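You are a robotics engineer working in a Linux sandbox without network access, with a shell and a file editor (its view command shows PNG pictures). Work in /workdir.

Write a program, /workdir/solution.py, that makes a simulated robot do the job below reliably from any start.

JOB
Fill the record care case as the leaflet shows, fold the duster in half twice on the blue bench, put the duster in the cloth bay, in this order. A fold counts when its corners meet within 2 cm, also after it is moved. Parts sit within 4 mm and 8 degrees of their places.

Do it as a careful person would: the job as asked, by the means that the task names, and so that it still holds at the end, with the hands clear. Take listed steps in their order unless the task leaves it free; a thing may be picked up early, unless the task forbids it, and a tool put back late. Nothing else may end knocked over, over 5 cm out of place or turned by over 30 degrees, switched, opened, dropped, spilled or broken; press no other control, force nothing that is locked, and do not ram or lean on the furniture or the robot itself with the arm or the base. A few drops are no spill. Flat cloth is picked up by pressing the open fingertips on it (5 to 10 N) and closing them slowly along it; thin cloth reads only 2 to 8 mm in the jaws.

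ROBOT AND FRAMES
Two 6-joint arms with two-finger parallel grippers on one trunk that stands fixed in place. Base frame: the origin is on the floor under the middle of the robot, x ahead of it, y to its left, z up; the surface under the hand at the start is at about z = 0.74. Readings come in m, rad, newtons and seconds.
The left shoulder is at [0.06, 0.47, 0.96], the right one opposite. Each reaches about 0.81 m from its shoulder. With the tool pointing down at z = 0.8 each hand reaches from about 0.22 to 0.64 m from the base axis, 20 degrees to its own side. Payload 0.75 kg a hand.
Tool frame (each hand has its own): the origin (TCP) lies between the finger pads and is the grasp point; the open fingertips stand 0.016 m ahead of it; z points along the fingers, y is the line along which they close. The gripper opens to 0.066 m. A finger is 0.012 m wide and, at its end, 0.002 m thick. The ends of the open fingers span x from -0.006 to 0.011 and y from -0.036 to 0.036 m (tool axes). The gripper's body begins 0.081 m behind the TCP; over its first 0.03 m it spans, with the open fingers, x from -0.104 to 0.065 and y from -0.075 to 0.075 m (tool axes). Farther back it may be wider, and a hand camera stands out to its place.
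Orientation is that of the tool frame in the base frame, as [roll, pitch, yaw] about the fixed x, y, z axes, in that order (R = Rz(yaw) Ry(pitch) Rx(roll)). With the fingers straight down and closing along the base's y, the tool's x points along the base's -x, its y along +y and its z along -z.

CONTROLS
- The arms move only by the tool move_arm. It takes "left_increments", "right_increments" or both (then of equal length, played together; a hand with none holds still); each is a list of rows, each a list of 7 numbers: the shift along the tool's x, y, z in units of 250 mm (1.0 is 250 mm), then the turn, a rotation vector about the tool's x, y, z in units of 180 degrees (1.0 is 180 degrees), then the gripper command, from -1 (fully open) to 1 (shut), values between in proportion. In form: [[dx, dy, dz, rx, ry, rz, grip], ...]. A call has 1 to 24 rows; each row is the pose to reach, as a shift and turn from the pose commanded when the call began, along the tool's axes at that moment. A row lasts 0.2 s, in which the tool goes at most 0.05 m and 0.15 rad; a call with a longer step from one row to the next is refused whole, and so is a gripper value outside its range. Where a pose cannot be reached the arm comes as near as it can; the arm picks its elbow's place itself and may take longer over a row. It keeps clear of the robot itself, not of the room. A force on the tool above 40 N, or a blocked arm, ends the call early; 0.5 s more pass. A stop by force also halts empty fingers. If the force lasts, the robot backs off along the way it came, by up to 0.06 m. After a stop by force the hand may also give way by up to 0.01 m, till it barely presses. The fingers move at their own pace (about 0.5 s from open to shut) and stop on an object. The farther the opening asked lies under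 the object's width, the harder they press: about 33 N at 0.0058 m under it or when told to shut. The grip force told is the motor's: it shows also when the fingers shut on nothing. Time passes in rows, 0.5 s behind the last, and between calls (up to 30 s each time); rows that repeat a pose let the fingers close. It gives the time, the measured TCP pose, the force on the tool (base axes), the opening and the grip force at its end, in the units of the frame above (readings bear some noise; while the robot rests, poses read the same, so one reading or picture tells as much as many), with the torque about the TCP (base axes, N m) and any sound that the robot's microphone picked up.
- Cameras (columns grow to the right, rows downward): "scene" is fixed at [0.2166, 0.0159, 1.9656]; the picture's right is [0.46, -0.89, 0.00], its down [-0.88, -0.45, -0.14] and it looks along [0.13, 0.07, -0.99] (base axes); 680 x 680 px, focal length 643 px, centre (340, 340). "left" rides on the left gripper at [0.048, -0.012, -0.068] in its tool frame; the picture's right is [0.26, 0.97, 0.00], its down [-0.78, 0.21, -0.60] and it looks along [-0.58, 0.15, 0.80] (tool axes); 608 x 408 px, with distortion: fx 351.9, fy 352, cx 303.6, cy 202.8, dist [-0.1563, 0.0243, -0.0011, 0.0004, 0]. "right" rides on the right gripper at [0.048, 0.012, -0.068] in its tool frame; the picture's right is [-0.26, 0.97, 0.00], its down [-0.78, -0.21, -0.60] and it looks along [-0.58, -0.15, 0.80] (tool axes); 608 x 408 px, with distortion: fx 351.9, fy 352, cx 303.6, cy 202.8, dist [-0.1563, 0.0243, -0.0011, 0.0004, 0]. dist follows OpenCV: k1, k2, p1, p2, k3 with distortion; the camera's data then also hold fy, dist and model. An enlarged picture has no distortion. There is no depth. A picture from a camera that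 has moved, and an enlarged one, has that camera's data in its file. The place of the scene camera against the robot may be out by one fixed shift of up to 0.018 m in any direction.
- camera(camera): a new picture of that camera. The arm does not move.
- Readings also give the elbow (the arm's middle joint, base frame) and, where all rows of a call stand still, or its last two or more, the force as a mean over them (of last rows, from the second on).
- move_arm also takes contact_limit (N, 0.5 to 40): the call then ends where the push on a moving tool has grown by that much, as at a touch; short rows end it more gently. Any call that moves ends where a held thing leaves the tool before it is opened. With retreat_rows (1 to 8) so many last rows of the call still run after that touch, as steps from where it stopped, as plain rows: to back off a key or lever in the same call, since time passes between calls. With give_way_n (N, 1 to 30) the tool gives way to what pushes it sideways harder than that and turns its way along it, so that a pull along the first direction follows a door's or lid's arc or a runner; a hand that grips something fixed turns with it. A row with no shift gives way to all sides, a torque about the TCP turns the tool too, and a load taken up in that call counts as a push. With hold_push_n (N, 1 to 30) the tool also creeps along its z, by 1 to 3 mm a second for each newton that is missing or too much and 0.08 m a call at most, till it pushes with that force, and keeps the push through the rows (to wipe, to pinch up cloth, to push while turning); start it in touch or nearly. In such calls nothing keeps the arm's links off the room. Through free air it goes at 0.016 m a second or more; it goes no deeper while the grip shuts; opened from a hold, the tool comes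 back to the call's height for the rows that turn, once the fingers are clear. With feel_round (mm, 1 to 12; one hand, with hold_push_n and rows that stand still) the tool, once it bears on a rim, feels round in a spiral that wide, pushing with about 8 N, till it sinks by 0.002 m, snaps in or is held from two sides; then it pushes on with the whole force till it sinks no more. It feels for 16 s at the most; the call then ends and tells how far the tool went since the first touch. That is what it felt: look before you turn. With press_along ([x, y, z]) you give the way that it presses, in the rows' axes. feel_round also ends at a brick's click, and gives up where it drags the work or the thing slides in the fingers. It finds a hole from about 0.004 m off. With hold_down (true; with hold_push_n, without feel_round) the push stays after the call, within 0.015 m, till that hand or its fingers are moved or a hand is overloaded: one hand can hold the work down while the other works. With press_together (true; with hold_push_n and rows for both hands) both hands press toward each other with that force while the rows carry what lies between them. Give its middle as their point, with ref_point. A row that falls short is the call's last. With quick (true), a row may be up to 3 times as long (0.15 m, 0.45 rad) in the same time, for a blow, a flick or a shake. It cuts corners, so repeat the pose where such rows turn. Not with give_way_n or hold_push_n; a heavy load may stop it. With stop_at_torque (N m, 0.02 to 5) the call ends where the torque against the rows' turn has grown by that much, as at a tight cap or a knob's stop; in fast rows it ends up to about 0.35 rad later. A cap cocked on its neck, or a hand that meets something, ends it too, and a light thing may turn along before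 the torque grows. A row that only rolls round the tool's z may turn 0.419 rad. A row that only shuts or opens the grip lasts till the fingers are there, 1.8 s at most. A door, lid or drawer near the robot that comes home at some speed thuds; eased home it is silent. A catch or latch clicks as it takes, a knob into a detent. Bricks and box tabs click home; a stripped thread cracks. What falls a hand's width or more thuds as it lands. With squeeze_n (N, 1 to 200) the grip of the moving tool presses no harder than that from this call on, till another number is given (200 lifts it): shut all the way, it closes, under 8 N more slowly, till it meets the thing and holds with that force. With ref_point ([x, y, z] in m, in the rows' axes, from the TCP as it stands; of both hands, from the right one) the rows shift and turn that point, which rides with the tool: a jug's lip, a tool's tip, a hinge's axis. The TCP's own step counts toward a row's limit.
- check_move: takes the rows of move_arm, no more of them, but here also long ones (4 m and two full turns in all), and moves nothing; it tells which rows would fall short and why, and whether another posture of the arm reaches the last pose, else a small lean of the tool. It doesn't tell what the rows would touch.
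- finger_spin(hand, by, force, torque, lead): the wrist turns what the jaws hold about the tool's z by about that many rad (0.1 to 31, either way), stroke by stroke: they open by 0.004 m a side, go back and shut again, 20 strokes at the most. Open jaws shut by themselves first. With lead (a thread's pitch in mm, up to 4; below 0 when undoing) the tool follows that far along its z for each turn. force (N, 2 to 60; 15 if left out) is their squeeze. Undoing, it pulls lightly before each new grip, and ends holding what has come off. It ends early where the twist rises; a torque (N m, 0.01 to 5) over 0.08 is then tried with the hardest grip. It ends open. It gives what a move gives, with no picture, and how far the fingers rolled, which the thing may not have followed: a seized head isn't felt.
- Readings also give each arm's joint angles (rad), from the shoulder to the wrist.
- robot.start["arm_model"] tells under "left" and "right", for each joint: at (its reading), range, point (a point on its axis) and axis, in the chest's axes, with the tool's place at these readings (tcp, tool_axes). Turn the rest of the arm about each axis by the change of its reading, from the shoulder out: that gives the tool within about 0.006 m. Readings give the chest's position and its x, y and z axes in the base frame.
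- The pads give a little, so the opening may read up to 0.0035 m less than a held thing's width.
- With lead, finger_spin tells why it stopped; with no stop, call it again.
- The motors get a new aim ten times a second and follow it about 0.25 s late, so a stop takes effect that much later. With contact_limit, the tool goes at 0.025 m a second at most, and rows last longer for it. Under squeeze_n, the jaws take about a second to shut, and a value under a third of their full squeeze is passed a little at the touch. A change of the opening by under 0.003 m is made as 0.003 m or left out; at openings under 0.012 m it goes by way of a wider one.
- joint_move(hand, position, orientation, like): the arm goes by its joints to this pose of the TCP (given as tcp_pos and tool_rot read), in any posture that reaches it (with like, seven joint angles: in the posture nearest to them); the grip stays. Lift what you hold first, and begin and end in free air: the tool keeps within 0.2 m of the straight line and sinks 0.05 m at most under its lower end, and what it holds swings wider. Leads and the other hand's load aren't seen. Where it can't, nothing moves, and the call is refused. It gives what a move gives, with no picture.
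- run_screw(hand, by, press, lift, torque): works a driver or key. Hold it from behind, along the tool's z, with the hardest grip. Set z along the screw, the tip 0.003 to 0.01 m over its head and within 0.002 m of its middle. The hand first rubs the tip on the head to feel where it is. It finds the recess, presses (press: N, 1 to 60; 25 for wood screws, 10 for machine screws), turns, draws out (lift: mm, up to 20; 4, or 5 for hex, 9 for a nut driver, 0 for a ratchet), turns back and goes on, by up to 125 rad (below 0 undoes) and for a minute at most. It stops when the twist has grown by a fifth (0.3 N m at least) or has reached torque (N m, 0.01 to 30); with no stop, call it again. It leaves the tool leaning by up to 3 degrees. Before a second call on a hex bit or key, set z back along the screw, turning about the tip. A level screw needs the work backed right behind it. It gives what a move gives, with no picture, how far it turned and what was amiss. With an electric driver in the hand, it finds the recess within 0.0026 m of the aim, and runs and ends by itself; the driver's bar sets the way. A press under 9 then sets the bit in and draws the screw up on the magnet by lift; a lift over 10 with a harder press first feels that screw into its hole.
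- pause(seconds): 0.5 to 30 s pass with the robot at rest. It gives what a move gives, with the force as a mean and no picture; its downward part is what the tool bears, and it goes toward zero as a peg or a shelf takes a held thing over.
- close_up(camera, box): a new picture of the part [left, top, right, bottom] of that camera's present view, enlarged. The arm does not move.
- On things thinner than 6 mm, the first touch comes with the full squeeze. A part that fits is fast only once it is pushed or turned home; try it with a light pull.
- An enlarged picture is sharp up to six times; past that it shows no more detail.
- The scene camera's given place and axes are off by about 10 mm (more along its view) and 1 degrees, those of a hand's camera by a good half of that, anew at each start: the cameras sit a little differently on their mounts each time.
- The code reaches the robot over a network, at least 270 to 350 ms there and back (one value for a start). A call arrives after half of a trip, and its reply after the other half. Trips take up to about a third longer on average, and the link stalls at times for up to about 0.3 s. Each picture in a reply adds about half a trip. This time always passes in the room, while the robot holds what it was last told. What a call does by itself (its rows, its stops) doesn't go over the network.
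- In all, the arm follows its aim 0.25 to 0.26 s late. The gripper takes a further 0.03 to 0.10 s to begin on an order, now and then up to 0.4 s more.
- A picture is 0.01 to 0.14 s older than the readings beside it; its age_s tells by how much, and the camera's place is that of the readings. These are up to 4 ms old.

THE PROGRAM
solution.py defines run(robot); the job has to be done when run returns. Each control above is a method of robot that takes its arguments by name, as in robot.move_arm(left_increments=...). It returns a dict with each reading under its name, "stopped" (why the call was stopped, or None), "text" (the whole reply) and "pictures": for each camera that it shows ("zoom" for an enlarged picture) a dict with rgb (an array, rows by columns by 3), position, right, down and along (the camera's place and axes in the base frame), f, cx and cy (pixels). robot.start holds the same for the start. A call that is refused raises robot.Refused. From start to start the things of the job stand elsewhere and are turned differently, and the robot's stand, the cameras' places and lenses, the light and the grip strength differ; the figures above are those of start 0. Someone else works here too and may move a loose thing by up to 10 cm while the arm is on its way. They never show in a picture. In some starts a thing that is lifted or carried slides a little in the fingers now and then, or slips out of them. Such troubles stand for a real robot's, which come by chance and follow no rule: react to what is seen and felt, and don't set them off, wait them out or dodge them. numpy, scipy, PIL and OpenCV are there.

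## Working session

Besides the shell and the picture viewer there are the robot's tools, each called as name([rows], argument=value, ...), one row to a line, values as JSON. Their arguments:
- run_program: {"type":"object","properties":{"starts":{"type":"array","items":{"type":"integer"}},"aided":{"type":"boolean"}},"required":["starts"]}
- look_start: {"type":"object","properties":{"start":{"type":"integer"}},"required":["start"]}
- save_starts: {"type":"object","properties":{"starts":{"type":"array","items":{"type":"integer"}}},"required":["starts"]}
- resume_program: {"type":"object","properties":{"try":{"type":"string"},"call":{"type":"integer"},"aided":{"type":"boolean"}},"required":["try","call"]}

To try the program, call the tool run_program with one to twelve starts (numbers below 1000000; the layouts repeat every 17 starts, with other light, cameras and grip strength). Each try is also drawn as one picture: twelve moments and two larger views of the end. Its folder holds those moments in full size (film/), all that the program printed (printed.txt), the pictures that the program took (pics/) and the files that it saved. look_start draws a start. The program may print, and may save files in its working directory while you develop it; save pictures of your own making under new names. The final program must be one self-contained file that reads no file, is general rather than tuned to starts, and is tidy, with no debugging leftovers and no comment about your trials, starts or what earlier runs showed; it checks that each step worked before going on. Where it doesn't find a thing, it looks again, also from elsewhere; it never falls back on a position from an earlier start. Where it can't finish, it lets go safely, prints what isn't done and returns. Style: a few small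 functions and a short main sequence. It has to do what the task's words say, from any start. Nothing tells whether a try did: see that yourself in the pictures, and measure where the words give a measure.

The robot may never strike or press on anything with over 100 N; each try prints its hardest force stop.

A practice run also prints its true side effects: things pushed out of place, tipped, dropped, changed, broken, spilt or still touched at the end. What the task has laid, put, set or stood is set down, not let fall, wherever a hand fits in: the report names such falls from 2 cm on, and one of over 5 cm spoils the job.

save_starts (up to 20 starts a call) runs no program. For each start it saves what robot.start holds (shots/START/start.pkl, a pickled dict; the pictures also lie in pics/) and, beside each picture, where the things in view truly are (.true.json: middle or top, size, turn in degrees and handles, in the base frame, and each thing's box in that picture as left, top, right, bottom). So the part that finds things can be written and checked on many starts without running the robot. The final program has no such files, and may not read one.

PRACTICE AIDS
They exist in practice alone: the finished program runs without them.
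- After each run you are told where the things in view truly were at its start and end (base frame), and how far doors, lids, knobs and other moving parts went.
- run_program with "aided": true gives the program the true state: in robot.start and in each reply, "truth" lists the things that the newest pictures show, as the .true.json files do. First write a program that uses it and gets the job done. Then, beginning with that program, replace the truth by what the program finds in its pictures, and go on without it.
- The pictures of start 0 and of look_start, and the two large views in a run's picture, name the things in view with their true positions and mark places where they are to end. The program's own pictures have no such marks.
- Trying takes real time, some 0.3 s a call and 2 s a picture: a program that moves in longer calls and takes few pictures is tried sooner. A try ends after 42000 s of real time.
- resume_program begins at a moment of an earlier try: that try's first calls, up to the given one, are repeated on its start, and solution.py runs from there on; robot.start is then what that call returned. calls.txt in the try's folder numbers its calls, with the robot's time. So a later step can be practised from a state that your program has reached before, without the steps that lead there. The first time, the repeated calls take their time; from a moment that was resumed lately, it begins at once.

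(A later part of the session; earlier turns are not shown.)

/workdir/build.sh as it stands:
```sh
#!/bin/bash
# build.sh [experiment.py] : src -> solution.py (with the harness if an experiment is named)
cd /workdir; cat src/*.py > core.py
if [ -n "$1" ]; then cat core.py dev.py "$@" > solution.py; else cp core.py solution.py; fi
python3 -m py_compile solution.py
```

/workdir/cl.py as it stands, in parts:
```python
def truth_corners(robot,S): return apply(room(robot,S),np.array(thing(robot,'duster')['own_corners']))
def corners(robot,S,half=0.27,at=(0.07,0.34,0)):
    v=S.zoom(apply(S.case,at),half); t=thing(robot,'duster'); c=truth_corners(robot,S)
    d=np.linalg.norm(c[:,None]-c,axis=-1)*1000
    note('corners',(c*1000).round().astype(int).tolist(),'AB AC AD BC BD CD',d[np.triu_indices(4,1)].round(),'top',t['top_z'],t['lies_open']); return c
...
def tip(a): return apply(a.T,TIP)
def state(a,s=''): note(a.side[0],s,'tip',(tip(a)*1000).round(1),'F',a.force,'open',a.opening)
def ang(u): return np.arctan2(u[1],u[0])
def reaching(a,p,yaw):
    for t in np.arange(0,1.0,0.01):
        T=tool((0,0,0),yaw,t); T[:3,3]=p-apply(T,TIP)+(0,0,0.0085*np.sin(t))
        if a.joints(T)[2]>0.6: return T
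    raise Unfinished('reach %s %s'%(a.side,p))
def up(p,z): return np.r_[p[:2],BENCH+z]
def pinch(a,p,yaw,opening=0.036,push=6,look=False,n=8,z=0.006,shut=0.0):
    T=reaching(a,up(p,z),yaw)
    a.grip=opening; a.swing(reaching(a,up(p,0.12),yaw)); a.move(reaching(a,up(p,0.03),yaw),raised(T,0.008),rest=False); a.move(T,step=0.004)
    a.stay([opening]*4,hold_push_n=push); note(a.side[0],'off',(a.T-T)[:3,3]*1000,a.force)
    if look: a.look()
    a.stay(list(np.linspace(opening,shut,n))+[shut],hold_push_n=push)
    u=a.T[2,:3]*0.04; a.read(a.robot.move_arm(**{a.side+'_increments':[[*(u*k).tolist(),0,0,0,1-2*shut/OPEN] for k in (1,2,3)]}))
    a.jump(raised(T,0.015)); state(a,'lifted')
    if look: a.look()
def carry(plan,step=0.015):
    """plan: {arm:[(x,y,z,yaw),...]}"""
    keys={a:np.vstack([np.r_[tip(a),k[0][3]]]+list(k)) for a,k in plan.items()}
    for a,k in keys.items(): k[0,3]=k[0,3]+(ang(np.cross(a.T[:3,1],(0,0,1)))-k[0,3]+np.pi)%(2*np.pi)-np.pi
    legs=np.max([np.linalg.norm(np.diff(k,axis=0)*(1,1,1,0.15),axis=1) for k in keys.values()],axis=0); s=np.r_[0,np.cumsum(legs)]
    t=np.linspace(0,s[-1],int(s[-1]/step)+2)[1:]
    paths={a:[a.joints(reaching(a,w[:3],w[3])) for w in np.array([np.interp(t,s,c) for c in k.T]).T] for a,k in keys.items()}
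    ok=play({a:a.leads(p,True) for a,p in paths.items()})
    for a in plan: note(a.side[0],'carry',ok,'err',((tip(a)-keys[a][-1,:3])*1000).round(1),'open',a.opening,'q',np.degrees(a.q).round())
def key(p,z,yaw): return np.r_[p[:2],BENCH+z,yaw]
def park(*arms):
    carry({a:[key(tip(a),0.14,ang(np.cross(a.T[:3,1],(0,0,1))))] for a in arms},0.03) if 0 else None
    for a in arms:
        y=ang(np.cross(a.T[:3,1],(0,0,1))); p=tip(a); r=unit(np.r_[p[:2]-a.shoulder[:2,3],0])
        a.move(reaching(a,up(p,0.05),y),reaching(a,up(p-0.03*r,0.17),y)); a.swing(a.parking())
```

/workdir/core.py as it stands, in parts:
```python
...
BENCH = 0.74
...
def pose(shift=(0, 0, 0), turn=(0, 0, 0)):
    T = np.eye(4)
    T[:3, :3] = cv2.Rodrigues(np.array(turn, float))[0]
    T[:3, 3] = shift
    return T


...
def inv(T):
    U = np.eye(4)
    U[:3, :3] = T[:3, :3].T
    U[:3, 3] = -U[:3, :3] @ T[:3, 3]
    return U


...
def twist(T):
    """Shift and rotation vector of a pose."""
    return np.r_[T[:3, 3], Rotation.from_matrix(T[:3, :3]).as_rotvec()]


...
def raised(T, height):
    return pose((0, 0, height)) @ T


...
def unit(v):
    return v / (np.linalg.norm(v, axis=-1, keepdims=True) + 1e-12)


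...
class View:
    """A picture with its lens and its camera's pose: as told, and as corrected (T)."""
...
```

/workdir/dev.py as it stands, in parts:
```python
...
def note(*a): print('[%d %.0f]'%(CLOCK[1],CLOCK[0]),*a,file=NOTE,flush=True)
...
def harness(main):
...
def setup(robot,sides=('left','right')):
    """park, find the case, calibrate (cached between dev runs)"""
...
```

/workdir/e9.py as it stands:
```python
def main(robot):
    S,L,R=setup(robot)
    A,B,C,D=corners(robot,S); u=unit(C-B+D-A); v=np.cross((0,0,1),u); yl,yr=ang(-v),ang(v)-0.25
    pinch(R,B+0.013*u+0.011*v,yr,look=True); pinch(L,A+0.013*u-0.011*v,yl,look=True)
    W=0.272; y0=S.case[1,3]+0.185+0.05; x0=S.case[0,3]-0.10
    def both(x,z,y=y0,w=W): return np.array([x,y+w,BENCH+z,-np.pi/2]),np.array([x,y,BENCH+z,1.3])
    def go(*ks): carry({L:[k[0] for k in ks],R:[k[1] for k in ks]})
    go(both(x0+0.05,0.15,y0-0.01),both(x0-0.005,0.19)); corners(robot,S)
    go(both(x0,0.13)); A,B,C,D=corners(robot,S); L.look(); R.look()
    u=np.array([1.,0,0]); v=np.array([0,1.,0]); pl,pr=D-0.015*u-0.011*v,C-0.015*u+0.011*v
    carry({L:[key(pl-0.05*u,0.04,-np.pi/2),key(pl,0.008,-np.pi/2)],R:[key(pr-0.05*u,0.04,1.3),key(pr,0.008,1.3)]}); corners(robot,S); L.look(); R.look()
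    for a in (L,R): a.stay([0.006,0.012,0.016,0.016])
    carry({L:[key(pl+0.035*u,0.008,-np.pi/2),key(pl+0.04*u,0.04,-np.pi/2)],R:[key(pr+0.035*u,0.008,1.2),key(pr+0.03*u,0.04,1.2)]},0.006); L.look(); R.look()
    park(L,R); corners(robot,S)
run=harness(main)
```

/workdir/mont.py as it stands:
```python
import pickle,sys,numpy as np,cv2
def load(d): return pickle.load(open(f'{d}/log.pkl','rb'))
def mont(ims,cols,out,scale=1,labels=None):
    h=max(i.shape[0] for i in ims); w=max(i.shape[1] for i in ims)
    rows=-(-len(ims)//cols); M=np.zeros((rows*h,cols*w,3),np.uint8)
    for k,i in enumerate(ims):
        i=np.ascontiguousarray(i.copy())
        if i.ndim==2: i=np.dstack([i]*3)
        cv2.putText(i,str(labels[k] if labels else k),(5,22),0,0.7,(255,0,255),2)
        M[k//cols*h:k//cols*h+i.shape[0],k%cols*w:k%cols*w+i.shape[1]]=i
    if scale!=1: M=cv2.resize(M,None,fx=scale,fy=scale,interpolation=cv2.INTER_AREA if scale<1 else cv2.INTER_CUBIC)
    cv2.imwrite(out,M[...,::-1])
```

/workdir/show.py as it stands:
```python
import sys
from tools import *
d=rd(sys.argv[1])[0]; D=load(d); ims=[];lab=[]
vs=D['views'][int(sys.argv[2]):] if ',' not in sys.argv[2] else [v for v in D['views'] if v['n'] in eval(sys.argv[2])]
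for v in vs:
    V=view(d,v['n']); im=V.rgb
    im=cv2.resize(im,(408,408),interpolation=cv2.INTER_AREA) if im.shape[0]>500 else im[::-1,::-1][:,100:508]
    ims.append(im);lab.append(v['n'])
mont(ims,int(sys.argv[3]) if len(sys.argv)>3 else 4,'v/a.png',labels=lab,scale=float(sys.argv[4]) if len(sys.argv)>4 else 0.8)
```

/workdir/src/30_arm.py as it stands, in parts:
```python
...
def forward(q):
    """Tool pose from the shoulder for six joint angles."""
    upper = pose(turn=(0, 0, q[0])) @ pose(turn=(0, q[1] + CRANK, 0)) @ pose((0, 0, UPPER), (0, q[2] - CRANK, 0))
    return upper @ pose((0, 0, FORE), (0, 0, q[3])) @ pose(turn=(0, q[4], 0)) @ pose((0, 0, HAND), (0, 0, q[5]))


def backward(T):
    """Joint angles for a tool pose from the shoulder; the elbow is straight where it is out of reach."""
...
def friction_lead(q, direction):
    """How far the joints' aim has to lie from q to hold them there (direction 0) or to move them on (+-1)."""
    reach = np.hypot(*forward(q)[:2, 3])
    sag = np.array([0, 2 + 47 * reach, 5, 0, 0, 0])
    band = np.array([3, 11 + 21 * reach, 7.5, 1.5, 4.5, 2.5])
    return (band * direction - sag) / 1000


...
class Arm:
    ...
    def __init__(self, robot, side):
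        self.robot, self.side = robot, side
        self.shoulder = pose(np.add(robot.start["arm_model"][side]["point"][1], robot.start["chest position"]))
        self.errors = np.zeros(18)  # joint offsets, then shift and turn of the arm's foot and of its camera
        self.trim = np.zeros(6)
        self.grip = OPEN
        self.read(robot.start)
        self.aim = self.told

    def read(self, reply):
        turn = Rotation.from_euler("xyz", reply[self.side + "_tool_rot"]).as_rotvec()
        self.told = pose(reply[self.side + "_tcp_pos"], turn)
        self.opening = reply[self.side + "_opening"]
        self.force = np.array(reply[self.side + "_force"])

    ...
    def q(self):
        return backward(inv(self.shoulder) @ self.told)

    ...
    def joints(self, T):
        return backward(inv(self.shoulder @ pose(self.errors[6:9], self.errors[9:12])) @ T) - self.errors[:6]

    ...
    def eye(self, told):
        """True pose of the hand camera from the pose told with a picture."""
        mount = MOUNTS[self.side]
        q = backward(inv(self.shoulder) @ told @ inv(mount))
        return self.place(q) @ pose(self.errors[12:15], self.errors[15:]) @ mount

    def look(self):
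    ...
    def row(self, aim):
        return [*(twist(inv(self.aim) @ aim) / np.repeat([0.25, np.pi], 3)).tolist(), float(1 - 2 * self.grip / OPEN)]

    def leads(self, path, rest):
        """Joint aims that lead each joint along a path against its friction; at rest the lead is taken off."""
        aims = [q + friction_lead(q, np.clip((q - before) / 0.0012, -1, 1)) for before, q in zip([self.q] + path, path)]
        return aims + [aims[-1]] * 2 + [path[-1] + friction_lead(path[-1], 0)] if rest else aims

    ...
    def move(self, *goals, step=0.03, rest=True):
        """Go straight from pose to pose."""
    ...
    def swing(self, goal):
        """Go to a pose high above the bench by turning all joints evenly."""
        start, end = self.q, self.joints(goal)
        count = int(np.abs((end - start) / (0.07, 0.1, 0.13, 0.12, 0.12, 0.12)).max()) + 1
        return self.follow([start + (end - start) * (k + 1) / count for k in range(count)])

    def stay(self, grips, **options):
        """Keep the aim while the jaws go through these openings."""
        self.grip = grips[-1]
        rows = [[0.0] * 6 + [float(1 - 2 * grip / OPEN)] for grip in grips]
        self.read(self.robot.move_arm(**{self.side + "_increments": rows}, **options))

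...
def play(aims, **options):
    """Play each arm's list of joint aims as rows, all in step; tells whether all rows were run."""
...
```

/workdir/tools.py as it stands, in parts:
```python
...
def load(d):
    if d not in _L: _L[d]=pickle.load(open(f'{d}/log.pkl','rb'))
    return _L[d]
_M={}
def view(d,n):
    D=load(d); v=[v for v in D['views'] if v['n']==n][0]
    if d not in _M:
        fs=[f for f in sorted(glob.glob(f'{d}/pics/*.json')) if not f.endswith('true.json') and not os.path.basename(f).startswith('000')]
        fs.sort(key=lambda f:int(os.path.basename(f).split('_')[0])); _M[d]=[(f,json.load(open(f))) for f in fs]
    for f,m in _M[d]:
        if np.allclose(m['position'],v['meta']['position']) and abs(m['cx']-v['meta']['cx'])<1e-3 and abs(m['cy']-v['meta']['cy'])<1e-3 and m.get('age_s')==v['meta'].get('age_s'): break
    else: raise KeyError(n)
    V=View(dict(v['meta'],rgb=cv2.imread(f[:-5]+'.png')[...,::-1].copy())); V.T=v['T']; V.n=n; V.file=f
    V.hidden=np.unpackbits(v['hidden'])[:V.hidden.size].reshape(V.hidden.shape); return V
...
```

View /workdir/v/a.png

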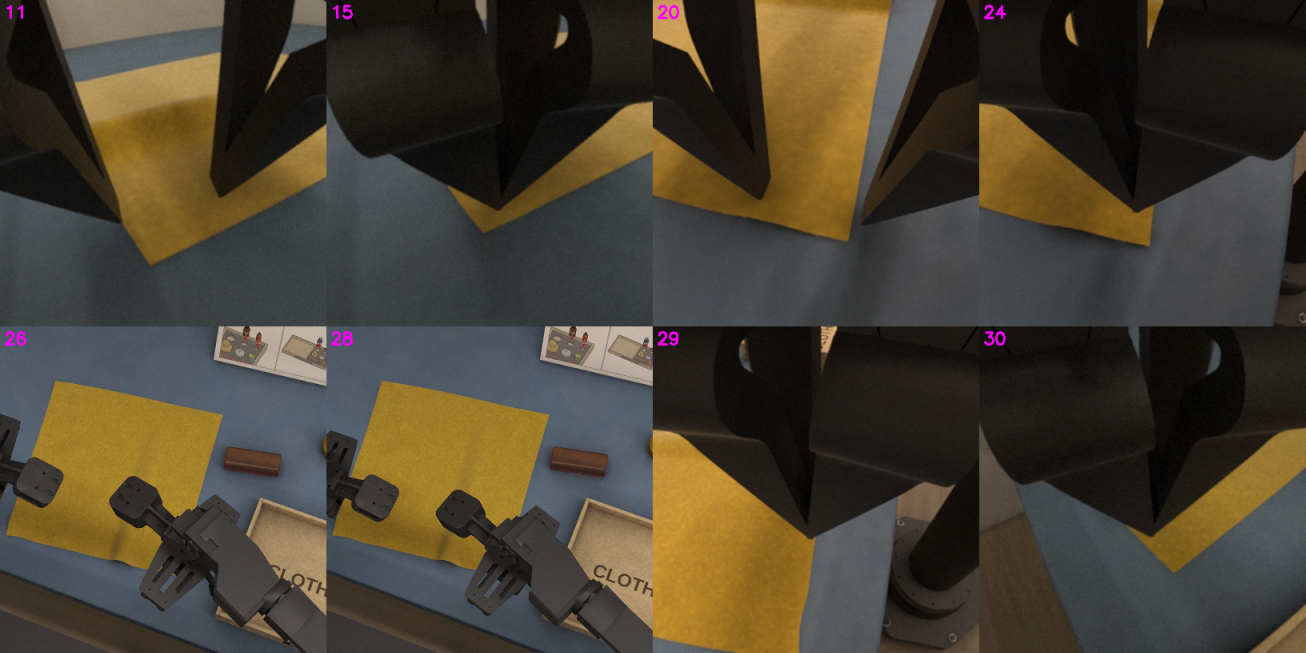

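```bash
cd /workdir && python3 - <<'EOF'
import pickle
m=pickle.load(open('shots/0/start.pkl','rb'))['arm_model']
print(m['left']['range']); print(m['right']['range'])
s=open('cl.py').read()
s=s.replace("if a.joints(T)[2]>0.6: return T","q=a.joints(T)\n        if q[2]>0.62 and q[1]<1.17: return T")
s+='''
def press(a,p,yaw,opening,push):
    T=reaching(a,up(p,0),yaw); r=np.linalg.norm(p[:2]-a.shoulder[:2,3]); z=BENCH+0.0
    a.grip=opening; a.swing(reaching(a,up(p,0.12),yaw)); a.move(reaching(a,up(p,0.03),yaw),raised(T,0.012))
    path=[a.joints(raised(T,h)) for h in (0.009,0.006,0.003,0.001,0.0)]; aims=a.leads(path,False)
    aims+=[aims[-1]+np.array([0,push*r/150*k,0,0,0,0]) for k in (0.5,1,1,1)]
    play({a:aims}); note(a.side[0],'off',((a.T-T)[:3,3]*1000).round(1),'rot',np.degrees(twist(inv(T)@a.T)[3:]).round(1),a.force); return T
def closeup(a,box=(184,123,424,283)):
    z=View(a.robot.close_up(camera=a.side,box=list(box))['pictures']['zoom']); z.T=a.eye(z.told); return z
'''
open('cl.py','w').write(s)
EOF
cat > e10.py <<'EOF'
def main(robot):
    S,L,R=setup(robot)
    A,B,C,D=corners(robot,S); u=unit(C-B+D-A); v=np.cross((0,0,1),u)
    for a,p,yaw,op in ((L,A+0.013*u-0.011*v,ang(-v),0.036),(R,B+0.022*u+0.011*v,ang(v)-0.25,0.036),(L,D-0.022*u-0.011*v,ang(-v),0.036)):
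        T=press(a,p,yaw,op,7); closeup(a); gs=np.linspace(op,0,10)
        for k in (1,4,7):
            a.stay(list(gs[k:k+3])); closeup(a); state(a)
        a.move(raised(T,0.02),step=0.005); closeup(a); state(a,'lifted'); a.move(raised(T,0.004),step=0.005); a.stay([0.02,0.02]); park(a)
    corners(robot,S)
run=harness(main)
EOF
./build.sh cl.py e10.py
```

```text
[[-3.05433, 3.05433], [-1.81514, 1.22173], [0.0, 0.0], [0.03491, 3.10669], [-3.05433, 3.05433], [-1.8326, 2.19911], [-3.05433, 3.05433]]
[[-3.05433, 3.05433], [-1.81514, 1.22173], [0.0, 0.0], [0.03491, 3.10669], [-3.05433, 3.05433], [-1.8326, 2.19911], [-3.05433, 3.05433]]
```

run_program(starts=[9], aided=true)

```text
start 9: the program ran to its end; ended at 133 s after 58 calls; force stops 0; side effects: none; picture: runs/015_start9/film.png
truly, at the start (base frame, m): wash bottle middle [0.633, -0.164, 0.788], turned -69.0 degrees; stylus fluid bottle middle [0.695, -0.207, 0.771], turned -76.0 degrees; stylus brush middle [0.576, -0.209, 0.761], turned -60.0 degrees; record weight middle [0.642, -0.058, 0.762], turned -104.0 degrees; single adapter middle [0.543, -0.126, 0.754], turned -114.0 degrees; bubble level middle [0.549, -0.278, 0.753], turned -62.0 degrees; record brush middle [0.564, 0.064, 0.755], turned -78.0 degrees; spare stylus pod middle [0.644, -0.343, 0.756], turned -113.0 degrees; duster middle [0.47, 0.271, 0.742], its own corners [[0.301, 0.39, 0.741], [0.341, 0.115, 0.741], [0.637, 0.146, 0.741], [0.594, 0.438, 0.741]], 98% lying open; blue bench top [0.625, 0.1, 0.74], turned -90.0 degrees; cloth bay top [0.4, -0.071, 0.746], turned -90.0 degrees
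truly, at the end (base frame, m): wash bottle middle [0.633, -0.164, 0.788], turned -69.0 degrees; stylus fluid bottle middle [0.695, -0.207, 0.771], turned -76.0 degrees; stylus brush middle [0.576, -0.209, 0.761], turned -60.0 degrees; record weight middle [0.642, -0.058, 0.762], turned -104.0 degrees; single adapter middle [0.543, -0.126, 0.754], turned -114.0 degrees; bubble level middle [0.549, -0.278, 0.753], turned -62.0 degrees; record brush middle [0.564, 0.064, 0.755], turned -78.0 degrees; spare stylus pod middle [0.644, -0.343, 0.756], turned -113.0 degrees; duster middle [0.469, 0.293, 0.741], its own corners [[0.323, 0.431, 0.749], [0.326, 0.14, 0.741], [0.621, 0.149, 0.741], [0.607, 0.442, 0.741]], 99% lying open; blue bench top [0.625, 0.1, 0.74], turned -90.0 degrees; cloth bay top [0.4, -0.071, 0.746], turned -90.0 degrees
```

```bash
cd /workdir && tail -n +5 runs/015_start9/notes.txt | cut -c1-160; python3 show.py 015 3 5 0.8
```

```text
[8 17] l off [-0.  -0.1 -0.4] rot [ 0.  -0.1 -0. ] [-5.3  2.  17.4]
[11 20] l  tip [298.8 406.5 739.7] F [-3.   2.9  9.6] open 0.0224
[13 22] l  tip [299.  406.5 739.8] F [-2.   3.  13.1] open 0.0112
[15 29] l  tip [299.5 406.5 739.8] F [-1.4  2.3 14.8] open 0.0021
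[17 32] l lifted tip [296.7 406.1 760.6] F [-1.8  1.8 -1.9] open 0.0021
[25 58] r off [1.3 3.  2.4] rot [-0.  -0.7  0.4] [ -5.6 -10.4  15.4]
[28 60] r  tip [343.6 159.  746.1] F [-3.6 -6.9 14.3] open 0.0227
[30 62] r  tip [342.3 159.9 746. ] F [-2.2 -1.1 14.4] open 0.0109
[32 70] r  tip [342.7 160.3 746.2] F [-0.6  0.3 15.2] open 0.0028
[34 73] r lifted tip [344.1 154.6 766.4] F [ 0.9  3.4 -1.6] open 0.0021
[43 101] l off [ 1.   0.3 -0.1] rot [-0.1  0.1  0.1] [-8.9  1.5 15.5]
[46 104] l  tip [555.1 451.1 739.8] F [-9.7  0.4 16.4] open 0.0248
[47 107] REPLY move_arm stopped in row 3 (left hand): the held thing left the tool; the commanded pose is now the measured one ['stopped in row 3 (left hand): t
[48 107] l  tip [556.3 450.6 740.3] F [ 5.4 -0.3  4.1] open 0.0112
[50 114] l  tip [556.4 450.4 741.8] F [-8.6  0.9  4.1] open 0.0073
[52 117] l lifted tip [560.2 450.3 779.1] F [-5.9  1.  -1.8] open 0.0021
[58 132] corners [[303, 456, 749], [309, 165, 741], [604, 176, 741], [587, 469, 741]] AB AC AD BC BD CD [291. 410. 284. 295. 413. 293.] top 0.751 0.99
[58 132] cpu 1.8064394049999999
```

View /workdir/v/a.png

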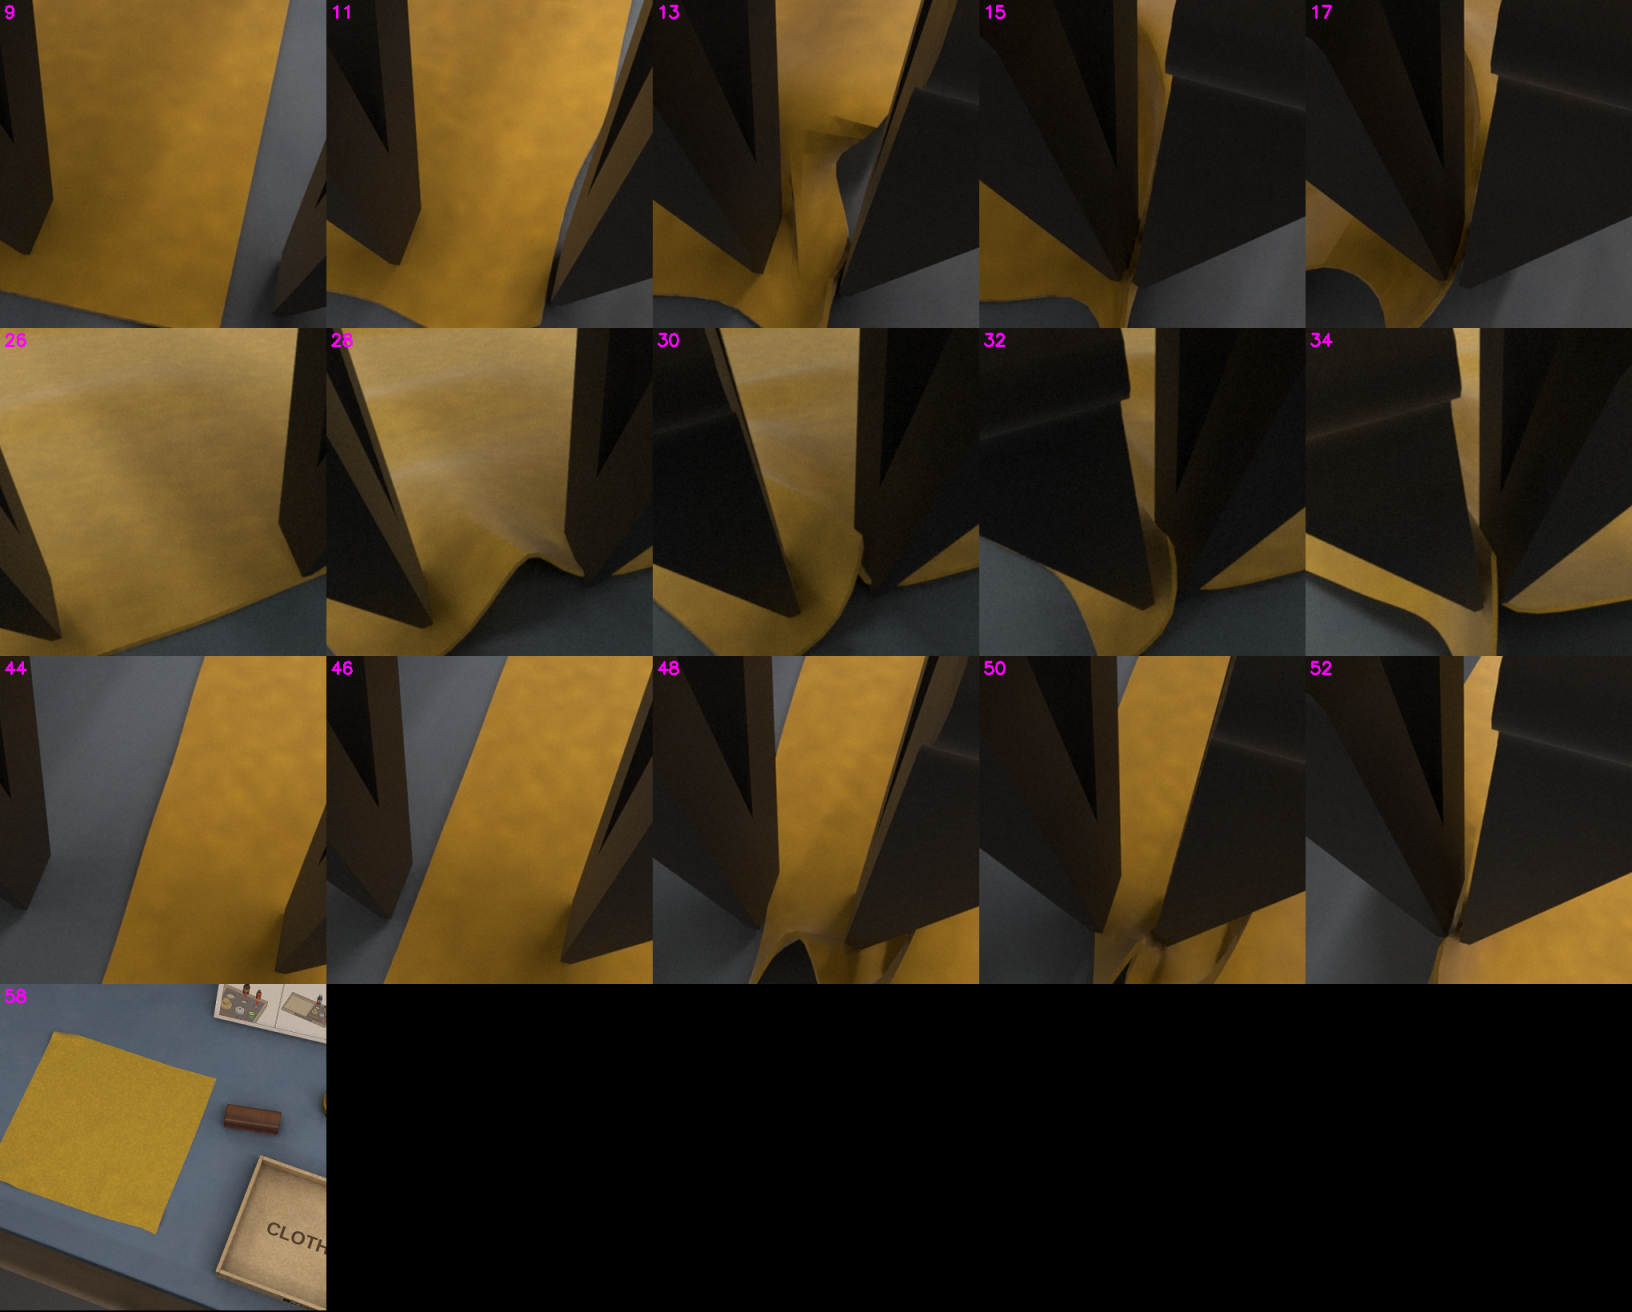

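```bash
cd /workdir && python3 - <<'EOF'
from tools import *
last=None
for l in load('runs/015_start9')['log']:
    t=[t for t in l['r'].get('truth',[]) if t['name']=='duster']
    if t and t[0]['own_corners']!=last:
        last=t[0]['own_corners']; print(l['n'],l['call'],(np.array(last)*1000).astype(int).tolist())
EOF
sed -n 18,27p runs/015_start9/calls.txt | cut -c1-200
```

```text
1 joint_move [[301, 390, 741], [341, 115, 741], [637, 146, 741], [594, 438, 741]]
8 move_arm [[302, 390, 741], [341, 115, 741], [637, 146, 741], [594, 438, 741]]
10 move_arm [[306, 390, 743], [342, 109, 741], [637, 147, 741], [591, 441, 741]]
12 move_arm [[312, 387, 746], [337, 112, 741], [633, 149, 741], [586, 444, 741]]
14 move_arm [[317, 388, 743], [335, 114, 741], [630, 154, 741], [573, 447, 741]]
16 move_arm [[314, 387, 763], [333, 117, 741], [629, 154, 741], [571, 447, 741]]
17 close_up [[314, 387, 763], [332, 118, 741], [628, 154, 741], [570, 447, 741]]
18 move_arm [[314, 387, 747], [332, 118, 741], [628, 154, 741], [570, 447, 741]]
19 move_arm [[303, 392, 750], [332, 118, 741], [628, 154, 741], [570, 447, 741]]
20 move_arm [[302, 392, 751], [332, 118, 741], [628, 154, 741], [570, 447, 741]]
25 move_arm [[302, 392, 751], [334, 121, 741], [628, 154, 741], [570, 447, 741]]
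27 move_arm [[300, 391, 751], [339, 121, 741], [625, 152, 741], [571, 447, 741]]
29 move_arm [[294, 392, 750], [343, 121, 741], [617, 147, 741], [575, 443, 741]]
31 move_arm [[290, 394, 750], [348, 121, 741], [614, 145, 741], [576, 441, 741]]
33 move_arm [[288, 393, 749], [356, 115, 749], [613, 143, 741], [576, 440, 741]]
35 move_arm [[288, 393, 749], [349, 115, 741], [613, 143, 741], [576, 440, 741]]
36 move_arm [[288, 394, 749], [338, 113, 741], [613, 143, 741], [576, 440, 741]]
37 move_arm [[288, 394, 748], [331, 113, 741], [613, 143, 741], [576, 440, 741]]
43 move_arm [[288, 394, 748], [331, 113, 741], [613, 143, 741], [577, 440, 741]]
45 move_arm [[293, 401, 749], [324, 115, 741], [614, 143, 741], [582, 440, 741]]
46 close_up [[293, 401, 749], [324, 115, 741], [614, 143, 741], [583, 440, 741]]
47 move_arm [[320, 426, 749], [323, 136, 741], [619, 146, 741], [578, 437, 740]]
48 close_up [[320, 426, 749], [323, 136, 741], [619, 146, 741], [579, 437, 740]]
49 move_arm [[319, 425, 749], [323, 135, 741], [621, 149, 741], [575, 437, 741]]
51 move_arm [[319, 426, 749], [326, 137, 741], [621, 149, 741], [579, 433, 774]]
52 close_up [[319, 426, 749], [326, 137, 741], [621, 149, 741], [580, 433, 774]]
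53 move_arm [[323, 431, 749], [326, 140, 741], [621, 149, 741], [582, 432, 758]]
54 move_arm [[323, 431, 749], [326, 140, 741], [621, 149, 741], [607, 442, 741]]
18 35.1 s move_arm
19 36.6 s move_arm
20 39.5 s move_arm
21 44.4 s move_arm
22 50.2 s move_arm
23 52.7 s move_arm
24 55.1 s move_arm
25 57.8 s move_arm
26 58.2 s close_up
27 60.2 s move_arm
```

```bash
cd /workdir
python3 - <<'EOF'
s=open('cl.py').read()
a=s.index('def pinch('); b=s.index('def carry(')
s=s[:a]+s[b:]
s+='''
def pinch(a,p,yaw,opening=0.036,push=6,look=False,n=9,inward=None):
    T=press(a,p,yaw,opening,push); base=backward(inv(a.shoulder)@a.aim); q0=a.joints(T)
    if look: closeup(a)
    gs=np.linspace(opening,0,n+1)[1:].tolist()+[0]
    aims=[base+(0 if inward is None else a.joints(pose(inward*(opening-g)/2)@T)-q0) for g in gs]
    for k in range(3):
        rows=[]
        for q,g in zip(aims,gs): a.grip=g; rows.append(a.row(a.shoulder@forward(q)))
        r=a.robot.move_arm(**{a.side+'_increments':rows}); a.read(r); a.aim=a.told if r['stopped'] else a.shoulder@forward(aims[-1])
        if not r['stopped']: break
        i=min(int(np.searchsorted(-np.array(gs),-a.opening)),len(gs)-1); gs,aims=gs[i:],aims[i:]
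    state(a,'shut'); T[:2,3]=a.T[:2,3]
    a.move(raised(T,0.012),step=0.004); state(a,'lifted')
    if look: closeup(a)
'''
open('cl.py','w').write(s)
s=open('e9.py').read()
s=s.replace("pinch(R,B+0.013*u+0.011*v,yr,look=True); pinch(L,A+0.013*u-0.011*v,yl,look=True)","pinch(R,B+0.013*u+0.011*v,yr,look=True); A=truth_corners(robot,S)[0]; pinch(L,A+0.013*u-0.011*v,yl,look=True)").replace("L.look(); R.look()\n    u=","\n    u=").replace("L.look(); R.look()","closeup(L); closeup(R)")
open('e9.py','w').write(s)
EOF
./build.sh cl.py e9.py
```

```text
(no output)
```

run_program(starts=[9], aided=true)

```text
start 9: the program ran to its end; ended at 90 s after 39 calls; force stops 0; side effects: none; picture: runs/016_start9/film.png
truly, at the start (base frame, m): wash bottle middle [0.633, -0.164, 0.788], turned -69.0 degrees; stylus fluid bottle middle [0.695, -0.207, 0.771], turned -76.0 degrees; stylus brush middle [0.576, -0.209, 0.761], turned -60.0 degrees; record weight middle [0.642, -0.058, 0.762], turned -104.0 degrees; single adapter middle [0.543, -0.126, 0.754], turned -114.0 degrees; bubble level middle [0.549, -0.278, 0.753], turned -62.0 degrees; record brush middle [0.564, 0.064, 0.755], turned -78.0 degrees; spare stylus pod middle [0.644, -0.343, 0.756], turned -113.0 degrees; duster middle [0.47, 0.271, 0.742], its own corners [[0.301, 0.39, 0.741], [0.341, 0.115, 0.741], [0.637, 0.146, 0.741], [0.594, 0.438, 0.741]], 98% lying open; blue bench top [0.625, 0.1, 0.74], turned -90.0 degrees; cloth bay top [0.4, -0.071, 0.746], turned -90.0 degrees
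truly, at the end (base frame, m): wash bottle middle [0.633, -0.164, 0.788], turned -69.0 degrees; stylus fluid bottle middle [0.695, -0.207, 0.771], turned -76.0 degrees; stylus brush middle [0.576, -0.209, 0.761], turned -60.0 degrees; record weight middle [0.642, -0.058, 0.762], turned -104.0 degrees; single adapter middle [0.543, -0.126, 0.754], turned -114.0 degrees; bubble level middle [0.549, -0.278, 0.753], turned -62.0 degrees; record brush middle [0.564, 0.064, 0.755], turned -78.0 degrees; spare stylus pod middle [0.644, -0.343, 0.756], turned -113.0 degrees; duster middle [0.369, 0.213, 0.742], its own corners [[0.435, 0.348, 0.755], [0.421, 0.064, 0.757], [0.438, 0.07, 0.741], [0.431, 0.366, 0.741]], 49% lying open; blue bench top [0.625, 0.1, 0.74], turned -90.0 degrees; cloth bay top [0.4, -0.071, 0.746], turned -90.0 degrees
```

```bash
cd /workdir && tail -n +5 runs/016_start9/notes.txt | cut -c1-160; python3 show.py 016 3
```

```text
[9 20] r off [0.1 3.2 2.6] rot [ 0.2 -0.6 -0.4] [-2.1 -3.1 14.5]
[11 26] r shut tip [340.6 155.2 746.1] F [-3.7 -7.2 12.1] open 0.0018
[12 28] r lifted tip [339.5 153.9 754.8] F [ -7.5 -12.5  -1.7] open 0.0018
[16 39] l off [ 0.8  0.2 -0.3] rot [-0.2 -0.1 -0.1] [-2.1  0.8 14.2]
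[18 45] l shut tip [295.8 408.2 739.8] F [-3.   1.5 11.2] open 0.0018
[19 47] l lifted tip [295.7 408.4 752.4] F [-1.4  0.1 -2.1] open 0.0018
[21 52] l carry True err [-0.2 -0.5  0.8] open 0.0018 q [-28. -14. 127.   2.  64.  64.]
[21 52] r carry True err [-0.5  0.4  3.8] open 0.0018 q [65. 48. 36.  3. 86. -8.]
[22 52] corners [[280, 387, 930], [278, 95, 940], [416, 95, 741], [411, 393, 741]] AB AC AD BC BD CD [292. 373. 230. 242. 382. 298.] top 0.944 0.49
[23 55] l carry True err [ 0.3 -0.5 -0.6] open 0.0018 q [-28.  -6. 133.   2.  51.  65.]
[23 55] r carry True err [-0.7  1.   0.4] open 0.0018 q [65. 54. 37.  2. 83. -8.]
[24 55] corners [[286, 386, 869], [282, 96, 877], [416, 95, 741], [410, 393, 741]] AB AC AD BC BD CD [290. 343. 178. 191. 351. 298.] top 0.883 0.5
[25 60] l carry True err [ 1.4 -1.8 -1.8] open 0.0018 q [-20.  27. 116.   2.  35.  73.]
[25 60] r carry True err [-0.3  1.4  3.3] open 0.0018 q [ 54.  67.  35.   9.  60. -22.]
[26 60] corners [[396, 388, 747], [397, 95, 756], [421, 96, 741], [412, 394, 741]] AB AC AD BC BD CD [293. 293.  18.  28. 300. 298.] top 0.76 0.48
[31 70] l carry True err [ 0.2 -0.6 -0.2] open 0.0161 q [-18.  27. 107.   2.  45.  75.]
[31 70] r carry True err [-1.6 -1.9 -1.1] open 0.0164 q [ 52.  65.  36.   9.  58. -18.]
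[39 89] corners [[416, 374, 755], [405, 90, 757], [422, 96, 741], [412, 392, 741]] AB AC AD BC BD CD [284. 278.  23.  24. 303. 296.] top 0.757 0.49
[39 89] cpu 1.863204082
```

View /workdir/v/a.png

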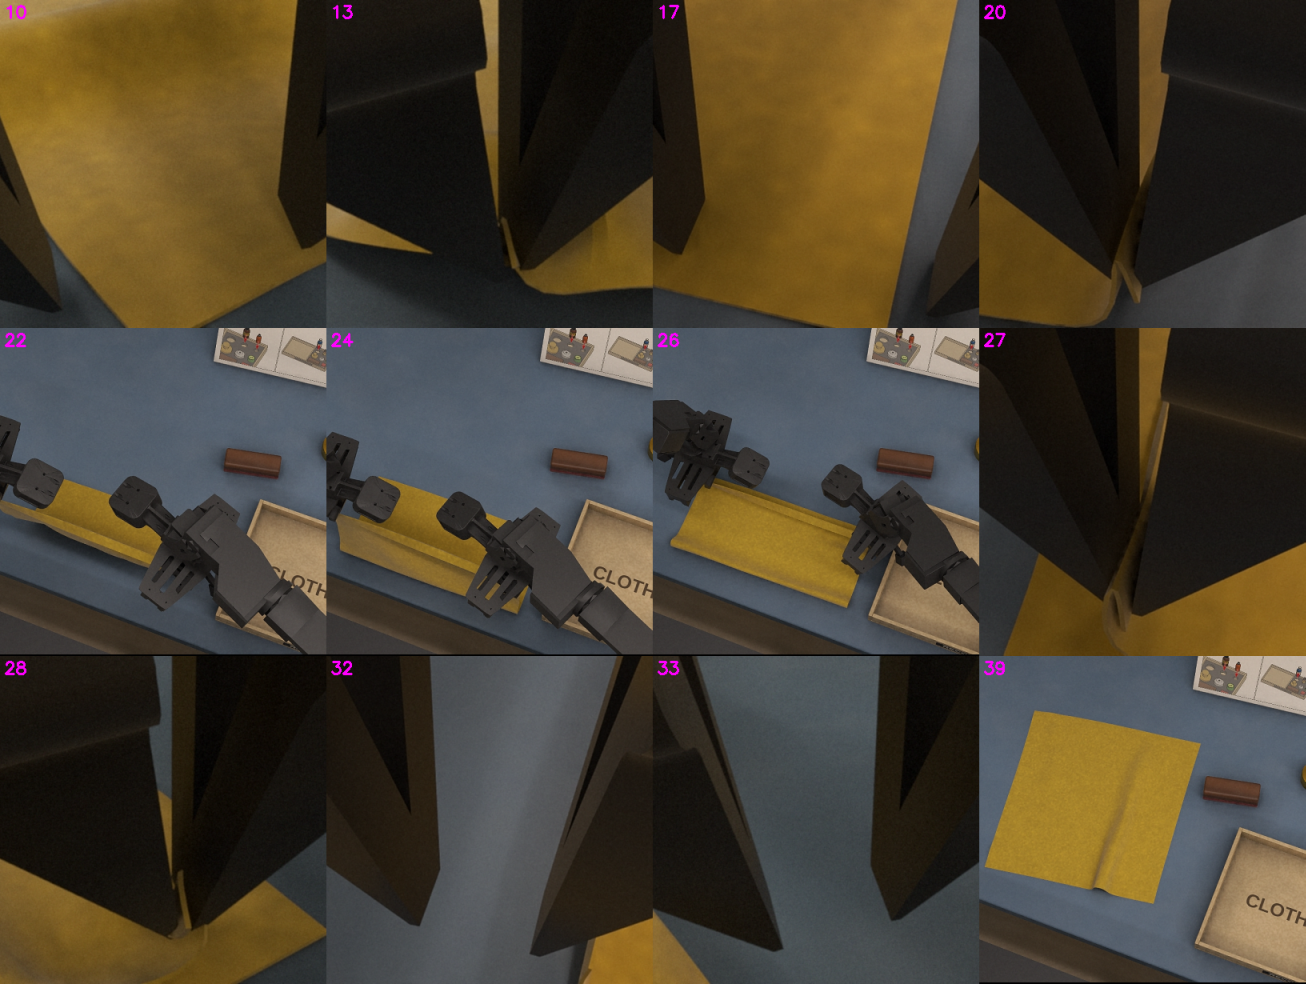

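```bash
cd /workdir && python3 - <<'EOF'
s=open('tools.py').read()
a=s.index("    for f,m in _M[d]:"); b=s.index("    V=View(")
s=s[:a]+"    f=_M[d][[l['n'] for l in D['log'] if l['call'] in ('camera','close_up')].index(n)][0]\n"+s[b:]
open('tools.py','w').write(s)
from tools import *
im=view('runs/016_start9',39).rgb
cv2.imwrite('v/a.png',cv2.resize(im[300:640,0:520],None,fx=2,fy=2,interpolation=cv2.INTER_CUBIC)[...,::-1])
last=None
for l in load('runs/016_start9')['log'][24:]:
    t=[t for t in l['r'].get('truth',[]) if t['name']=='duster']
    if t and t[0]['own_corners']!=last:
        last=t[0]['own_corners']; print(l['n'],l['call'],(np.array(last)*1000).astype(int).tolist(),t[0]['corners'])
EOF
```

```text
25 move_arm [[415, 362, 747], [413, 69, 755], [437, 70, 741], [431, 368, 741]] [[0.297, 0.364, 0.741], [0.303, 0.066, 0.741], [0.437, 0.07, 0.741], [0.431, 0.368, 0.741]]
26 close_up [[415, 362, 747], [413, 69, 756], [437, 70, 741], [431, 368, 741]] [[0.297, 0.364, 0.741], [0.303, 0.066, 0.741], [0.437, 0.07, 0.741], [0.431, 0.368, 0.741]]
29 move_arm [[411, 345, 754], [414, 69, 756], [438, 70, 741], [431, 366, 741]] [[0.297, 0.362, 0.742], [0.301, 0.064, 0.755], [0.438, 0.07, 0.741], [0.431, 0.366, 0.741]]
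30 move_arm [[410, 344, 755], [410, 74, 756], [438, 70, 741], [431, 366, 741]] [[0.297, 0.362, 0.741], [0.301, 0.065, 0.755], [0.438, 0.07, 0.741], [0.431, 0.366, 0.741]]
31 move_arm [[435, 348, 755], [421, 64, 757], [438, 70, 741], [431, 366, 741]] [[0.297, 0.362, 0.741], [0.301, 0.065, 0.755], [0.438, 0.07, 0.741], [0.431, 0.366, 0.741]]
```

View /workdir/v/a.png

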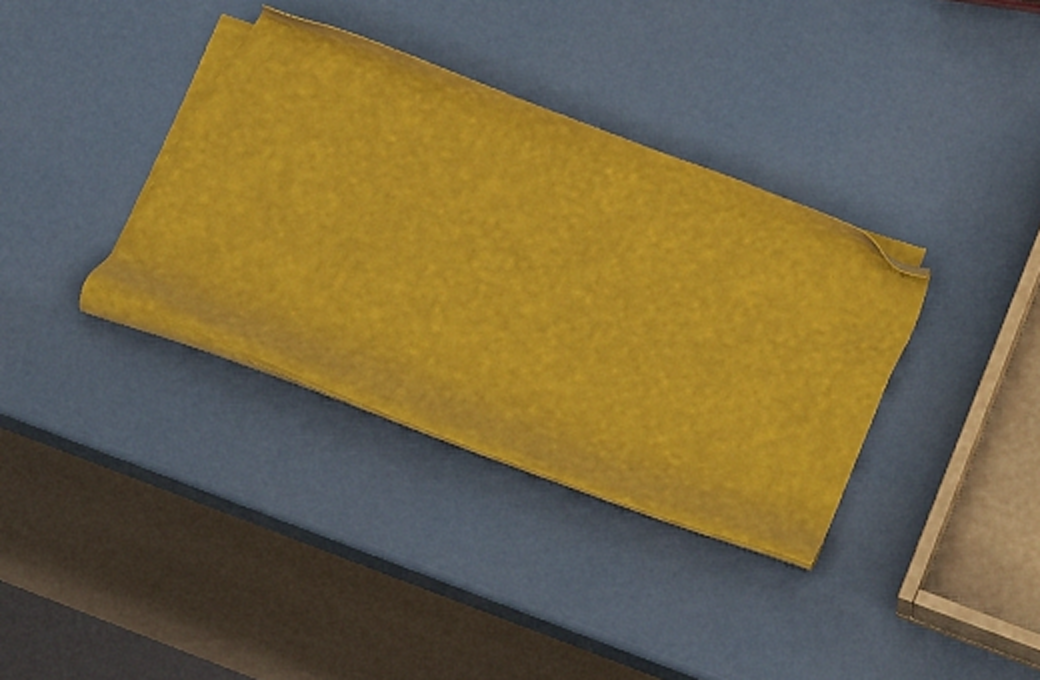

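```bash
cd /workdir
cat >> cl.py <<'EOF'
def yaw_of(a): return ang(np.cross(a.T[:3,1],(0,0,1)))
def slide(a,p,yaw,goal,turn,push=3,opening=0.066):
    T=press(a,p,yaw,opening,push); n=int(max(np.linalg.norm(goal[:2]-p[:2])/0.008,abs(turn)/0.05))+1
    path=[a.joints(reaching(a,up(p+(goal-p)*k/n,0),yaw+turn*k/n)) for k in range(1,n+1)]; aims=[]
    for q0,q in zip([a.joints(T)]+path,path):
        d=np.clip((q-q0)/0.0012,-1,1); d[1]=1; aims.append(q+friction_lead(q,d)+np.array([0,push*np.hypot(*forward(q)[:2,3])/150,0,0,0,0]))
    play({a:aims+aims[-1:]}); state(a,'slid'); note('short',(tip(a)-goal)*1000,np.degrees(yaw_of(a)-yaw-turn)); a.move(raised(a.T,0.03),step=0.005)
def frame(c):
    A,B,C,D=c; u=unit((C-B+D-A)*(1,1,0)); return u,np.cross((0,0,1),u)
def letgo(*arms,opening=0.03):
    for g in (0.006,0.012,0.02,opening):
        for a in arms: a.grip=g
        play({a:[backward(inv(a.shoulder)@a.aim)] for a in arms})
def variant(n):
    f='/workdir/cache/variant'; k=int(open(f).read()) if os.path.exists(f) else 0; open(f,'w').write(str(k+1)); note('VARIANT',k%n); return k%n
EOF
cat > e11.py <<'EOF'
def main(robot):
    S,L,R=setup(robot); c=corners(robot,S); u,v=frame(c); O=c.mean(0); y0=S.case[1,3]+0.185; x0=S.case[0,3]-0.13
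    goal=np.array([x0+0.165,y0+0.03+0.145,O[2]]); turn=-ang(u); p=O-0.09*v
    slide(L,p,ang(u),goal-0.09*np.array([0,1,0]),turn); park(L)
    A,B,C,D=c=corners(robot,S); u,v=frame(c)
    pinch(R,(B+C)/2+0.012*v,ang(v)-0.2,0.03,look=True); A,B,C,D=c=truth_corners(robot,S); u,v=frame(c)
    pinch(L,(A+D)/2-0.012*v,ang(-v),0.03,look=True); corners(robot,S)
    pr,pl=tip(R),tip(L); w=np.linalg.norm(pr-pl)+0.003; note('w',w)
    def both(x,z,y=y0+0.04): return np.array([x,y+w,BENCH+z,-np.pi/2]),np.array([x,y,BENCH+z,1.4])
    def go(*ks): carry({L:[k[0] for k in ks],R:[k[1] for k in ks]})
    go(both(pr[0],0.16)); corners(robot,S); closeup(L,(4,0,604,402))
    go(both(x0+0.19,0.16),both(x0+0.15,0.125),both(x0+0.03,0.025),both(x0+0.015,0.004)); corners(robot,S)
    letgo(L,R); park(L,R); A,B,C,D=c=corners(robot,S)
    u=np.array([1.,0,0]); v=unit((A+D-B-C)*(1,1,0)); u=np.cross(v,(0,0,1)); p=c.mean(0)-0.07*u
    pinch(L,p,ang(u),0.04,push=8,look=True); p=tip(L)
    carry({L:[key(p,0.17,ang(u))]}); corners(robot,S); closeup(L,(4,0,604,402))
    carry({L:[key(p-0.03*v,0.14,ang(u)),key(p-0.135*v,0.03,ang(u)),key(p-0.15*v,0.006,ang(u))]}); letgo(L); park(L); corners(robot,S)
run=harness(main)
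EOF
./build.sh cl.py e11.py
```

```text
(no output)
```

run_program(starts=[9], aided=true)

```text
start 9: the program ran to its end; ended at 170 s after 66 calls; force stops 0; side effects: none; picture: runs/017_start9/film.png
truly, at the start (base frame, m): wash bottle middle [0.633, -0.164, 0.788], turned -69.0 degrees; stylus fluid bottle middle [0.695, -0.207, 0.771], turned -76.0 degrees; stylus brush middle [0.576, -0.209, 0.761], turned -60.0 degrees; record weight middle [0.642, -0.058, 0.762], turned -104.0 degrees; single adapter middle [0.543, -0.126, 0.754], turned -114.0 degrees; bubble level middle [0.549, -0.278, 0.753], turned -62.0 degrees; record brush middle [0.564, 0.064, 0.755], turned -78.0 degrees; spare stylus pod middle [0.644, -0.343, 0.756], turned -113.0 degrees; duster middle [0.47, 0.271, 0.742], its own corners [[0.301, 0.39, 0.741], [0.341, 0.115, 0.741], [0.637, 0.146, 0.741], [0.594, 0.438, 0.741]], 98% lying open; blue bench top [0.625, 0.1, 0.74], turned -90.0 degrees; cloth bay top [0.4, -0.071, 0.746], turned -90.0 degrees
truly, at the end (base frame, m): wash bottle middle [0.633, -0.164, 0.788], turned -69.0 degrees; stylus fluid bottle middle [0.695, -0.207, 0.771], turned -76.0 degrees; stylus brush middle [0.576, -0.209, 0.761], turned -60.0 degrees; record weight middle [0.642, -0.058, 0.762], turned -104.0 degrees; single adapter middle [0.543, -0.126, 0.754], turned -114.0 degrees; bubble level middle [0.549, -0.278, 0.753], turned -62.0 degrees; record brush middle [0.564, 0.064, 0.755], turned -78.0 degrees; spare stylus pod middle [0.644, -0.343, 0.756], turned -113.0 degrees; duster middle [0.341, 0.111, 0.75], its own corners [[0.284, 0.237, 0.741], [0.299, 0.085, 0.741], [0.44, 0.156, 0.741], [0.441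, 0.146, 0.761]], 29% lying open; blue bench top [0.625, 0.1, 0.74], turned -90.0 degrees; cloth bay top [0.405, -0.094, 0.746], turned -90.0 degrees
```

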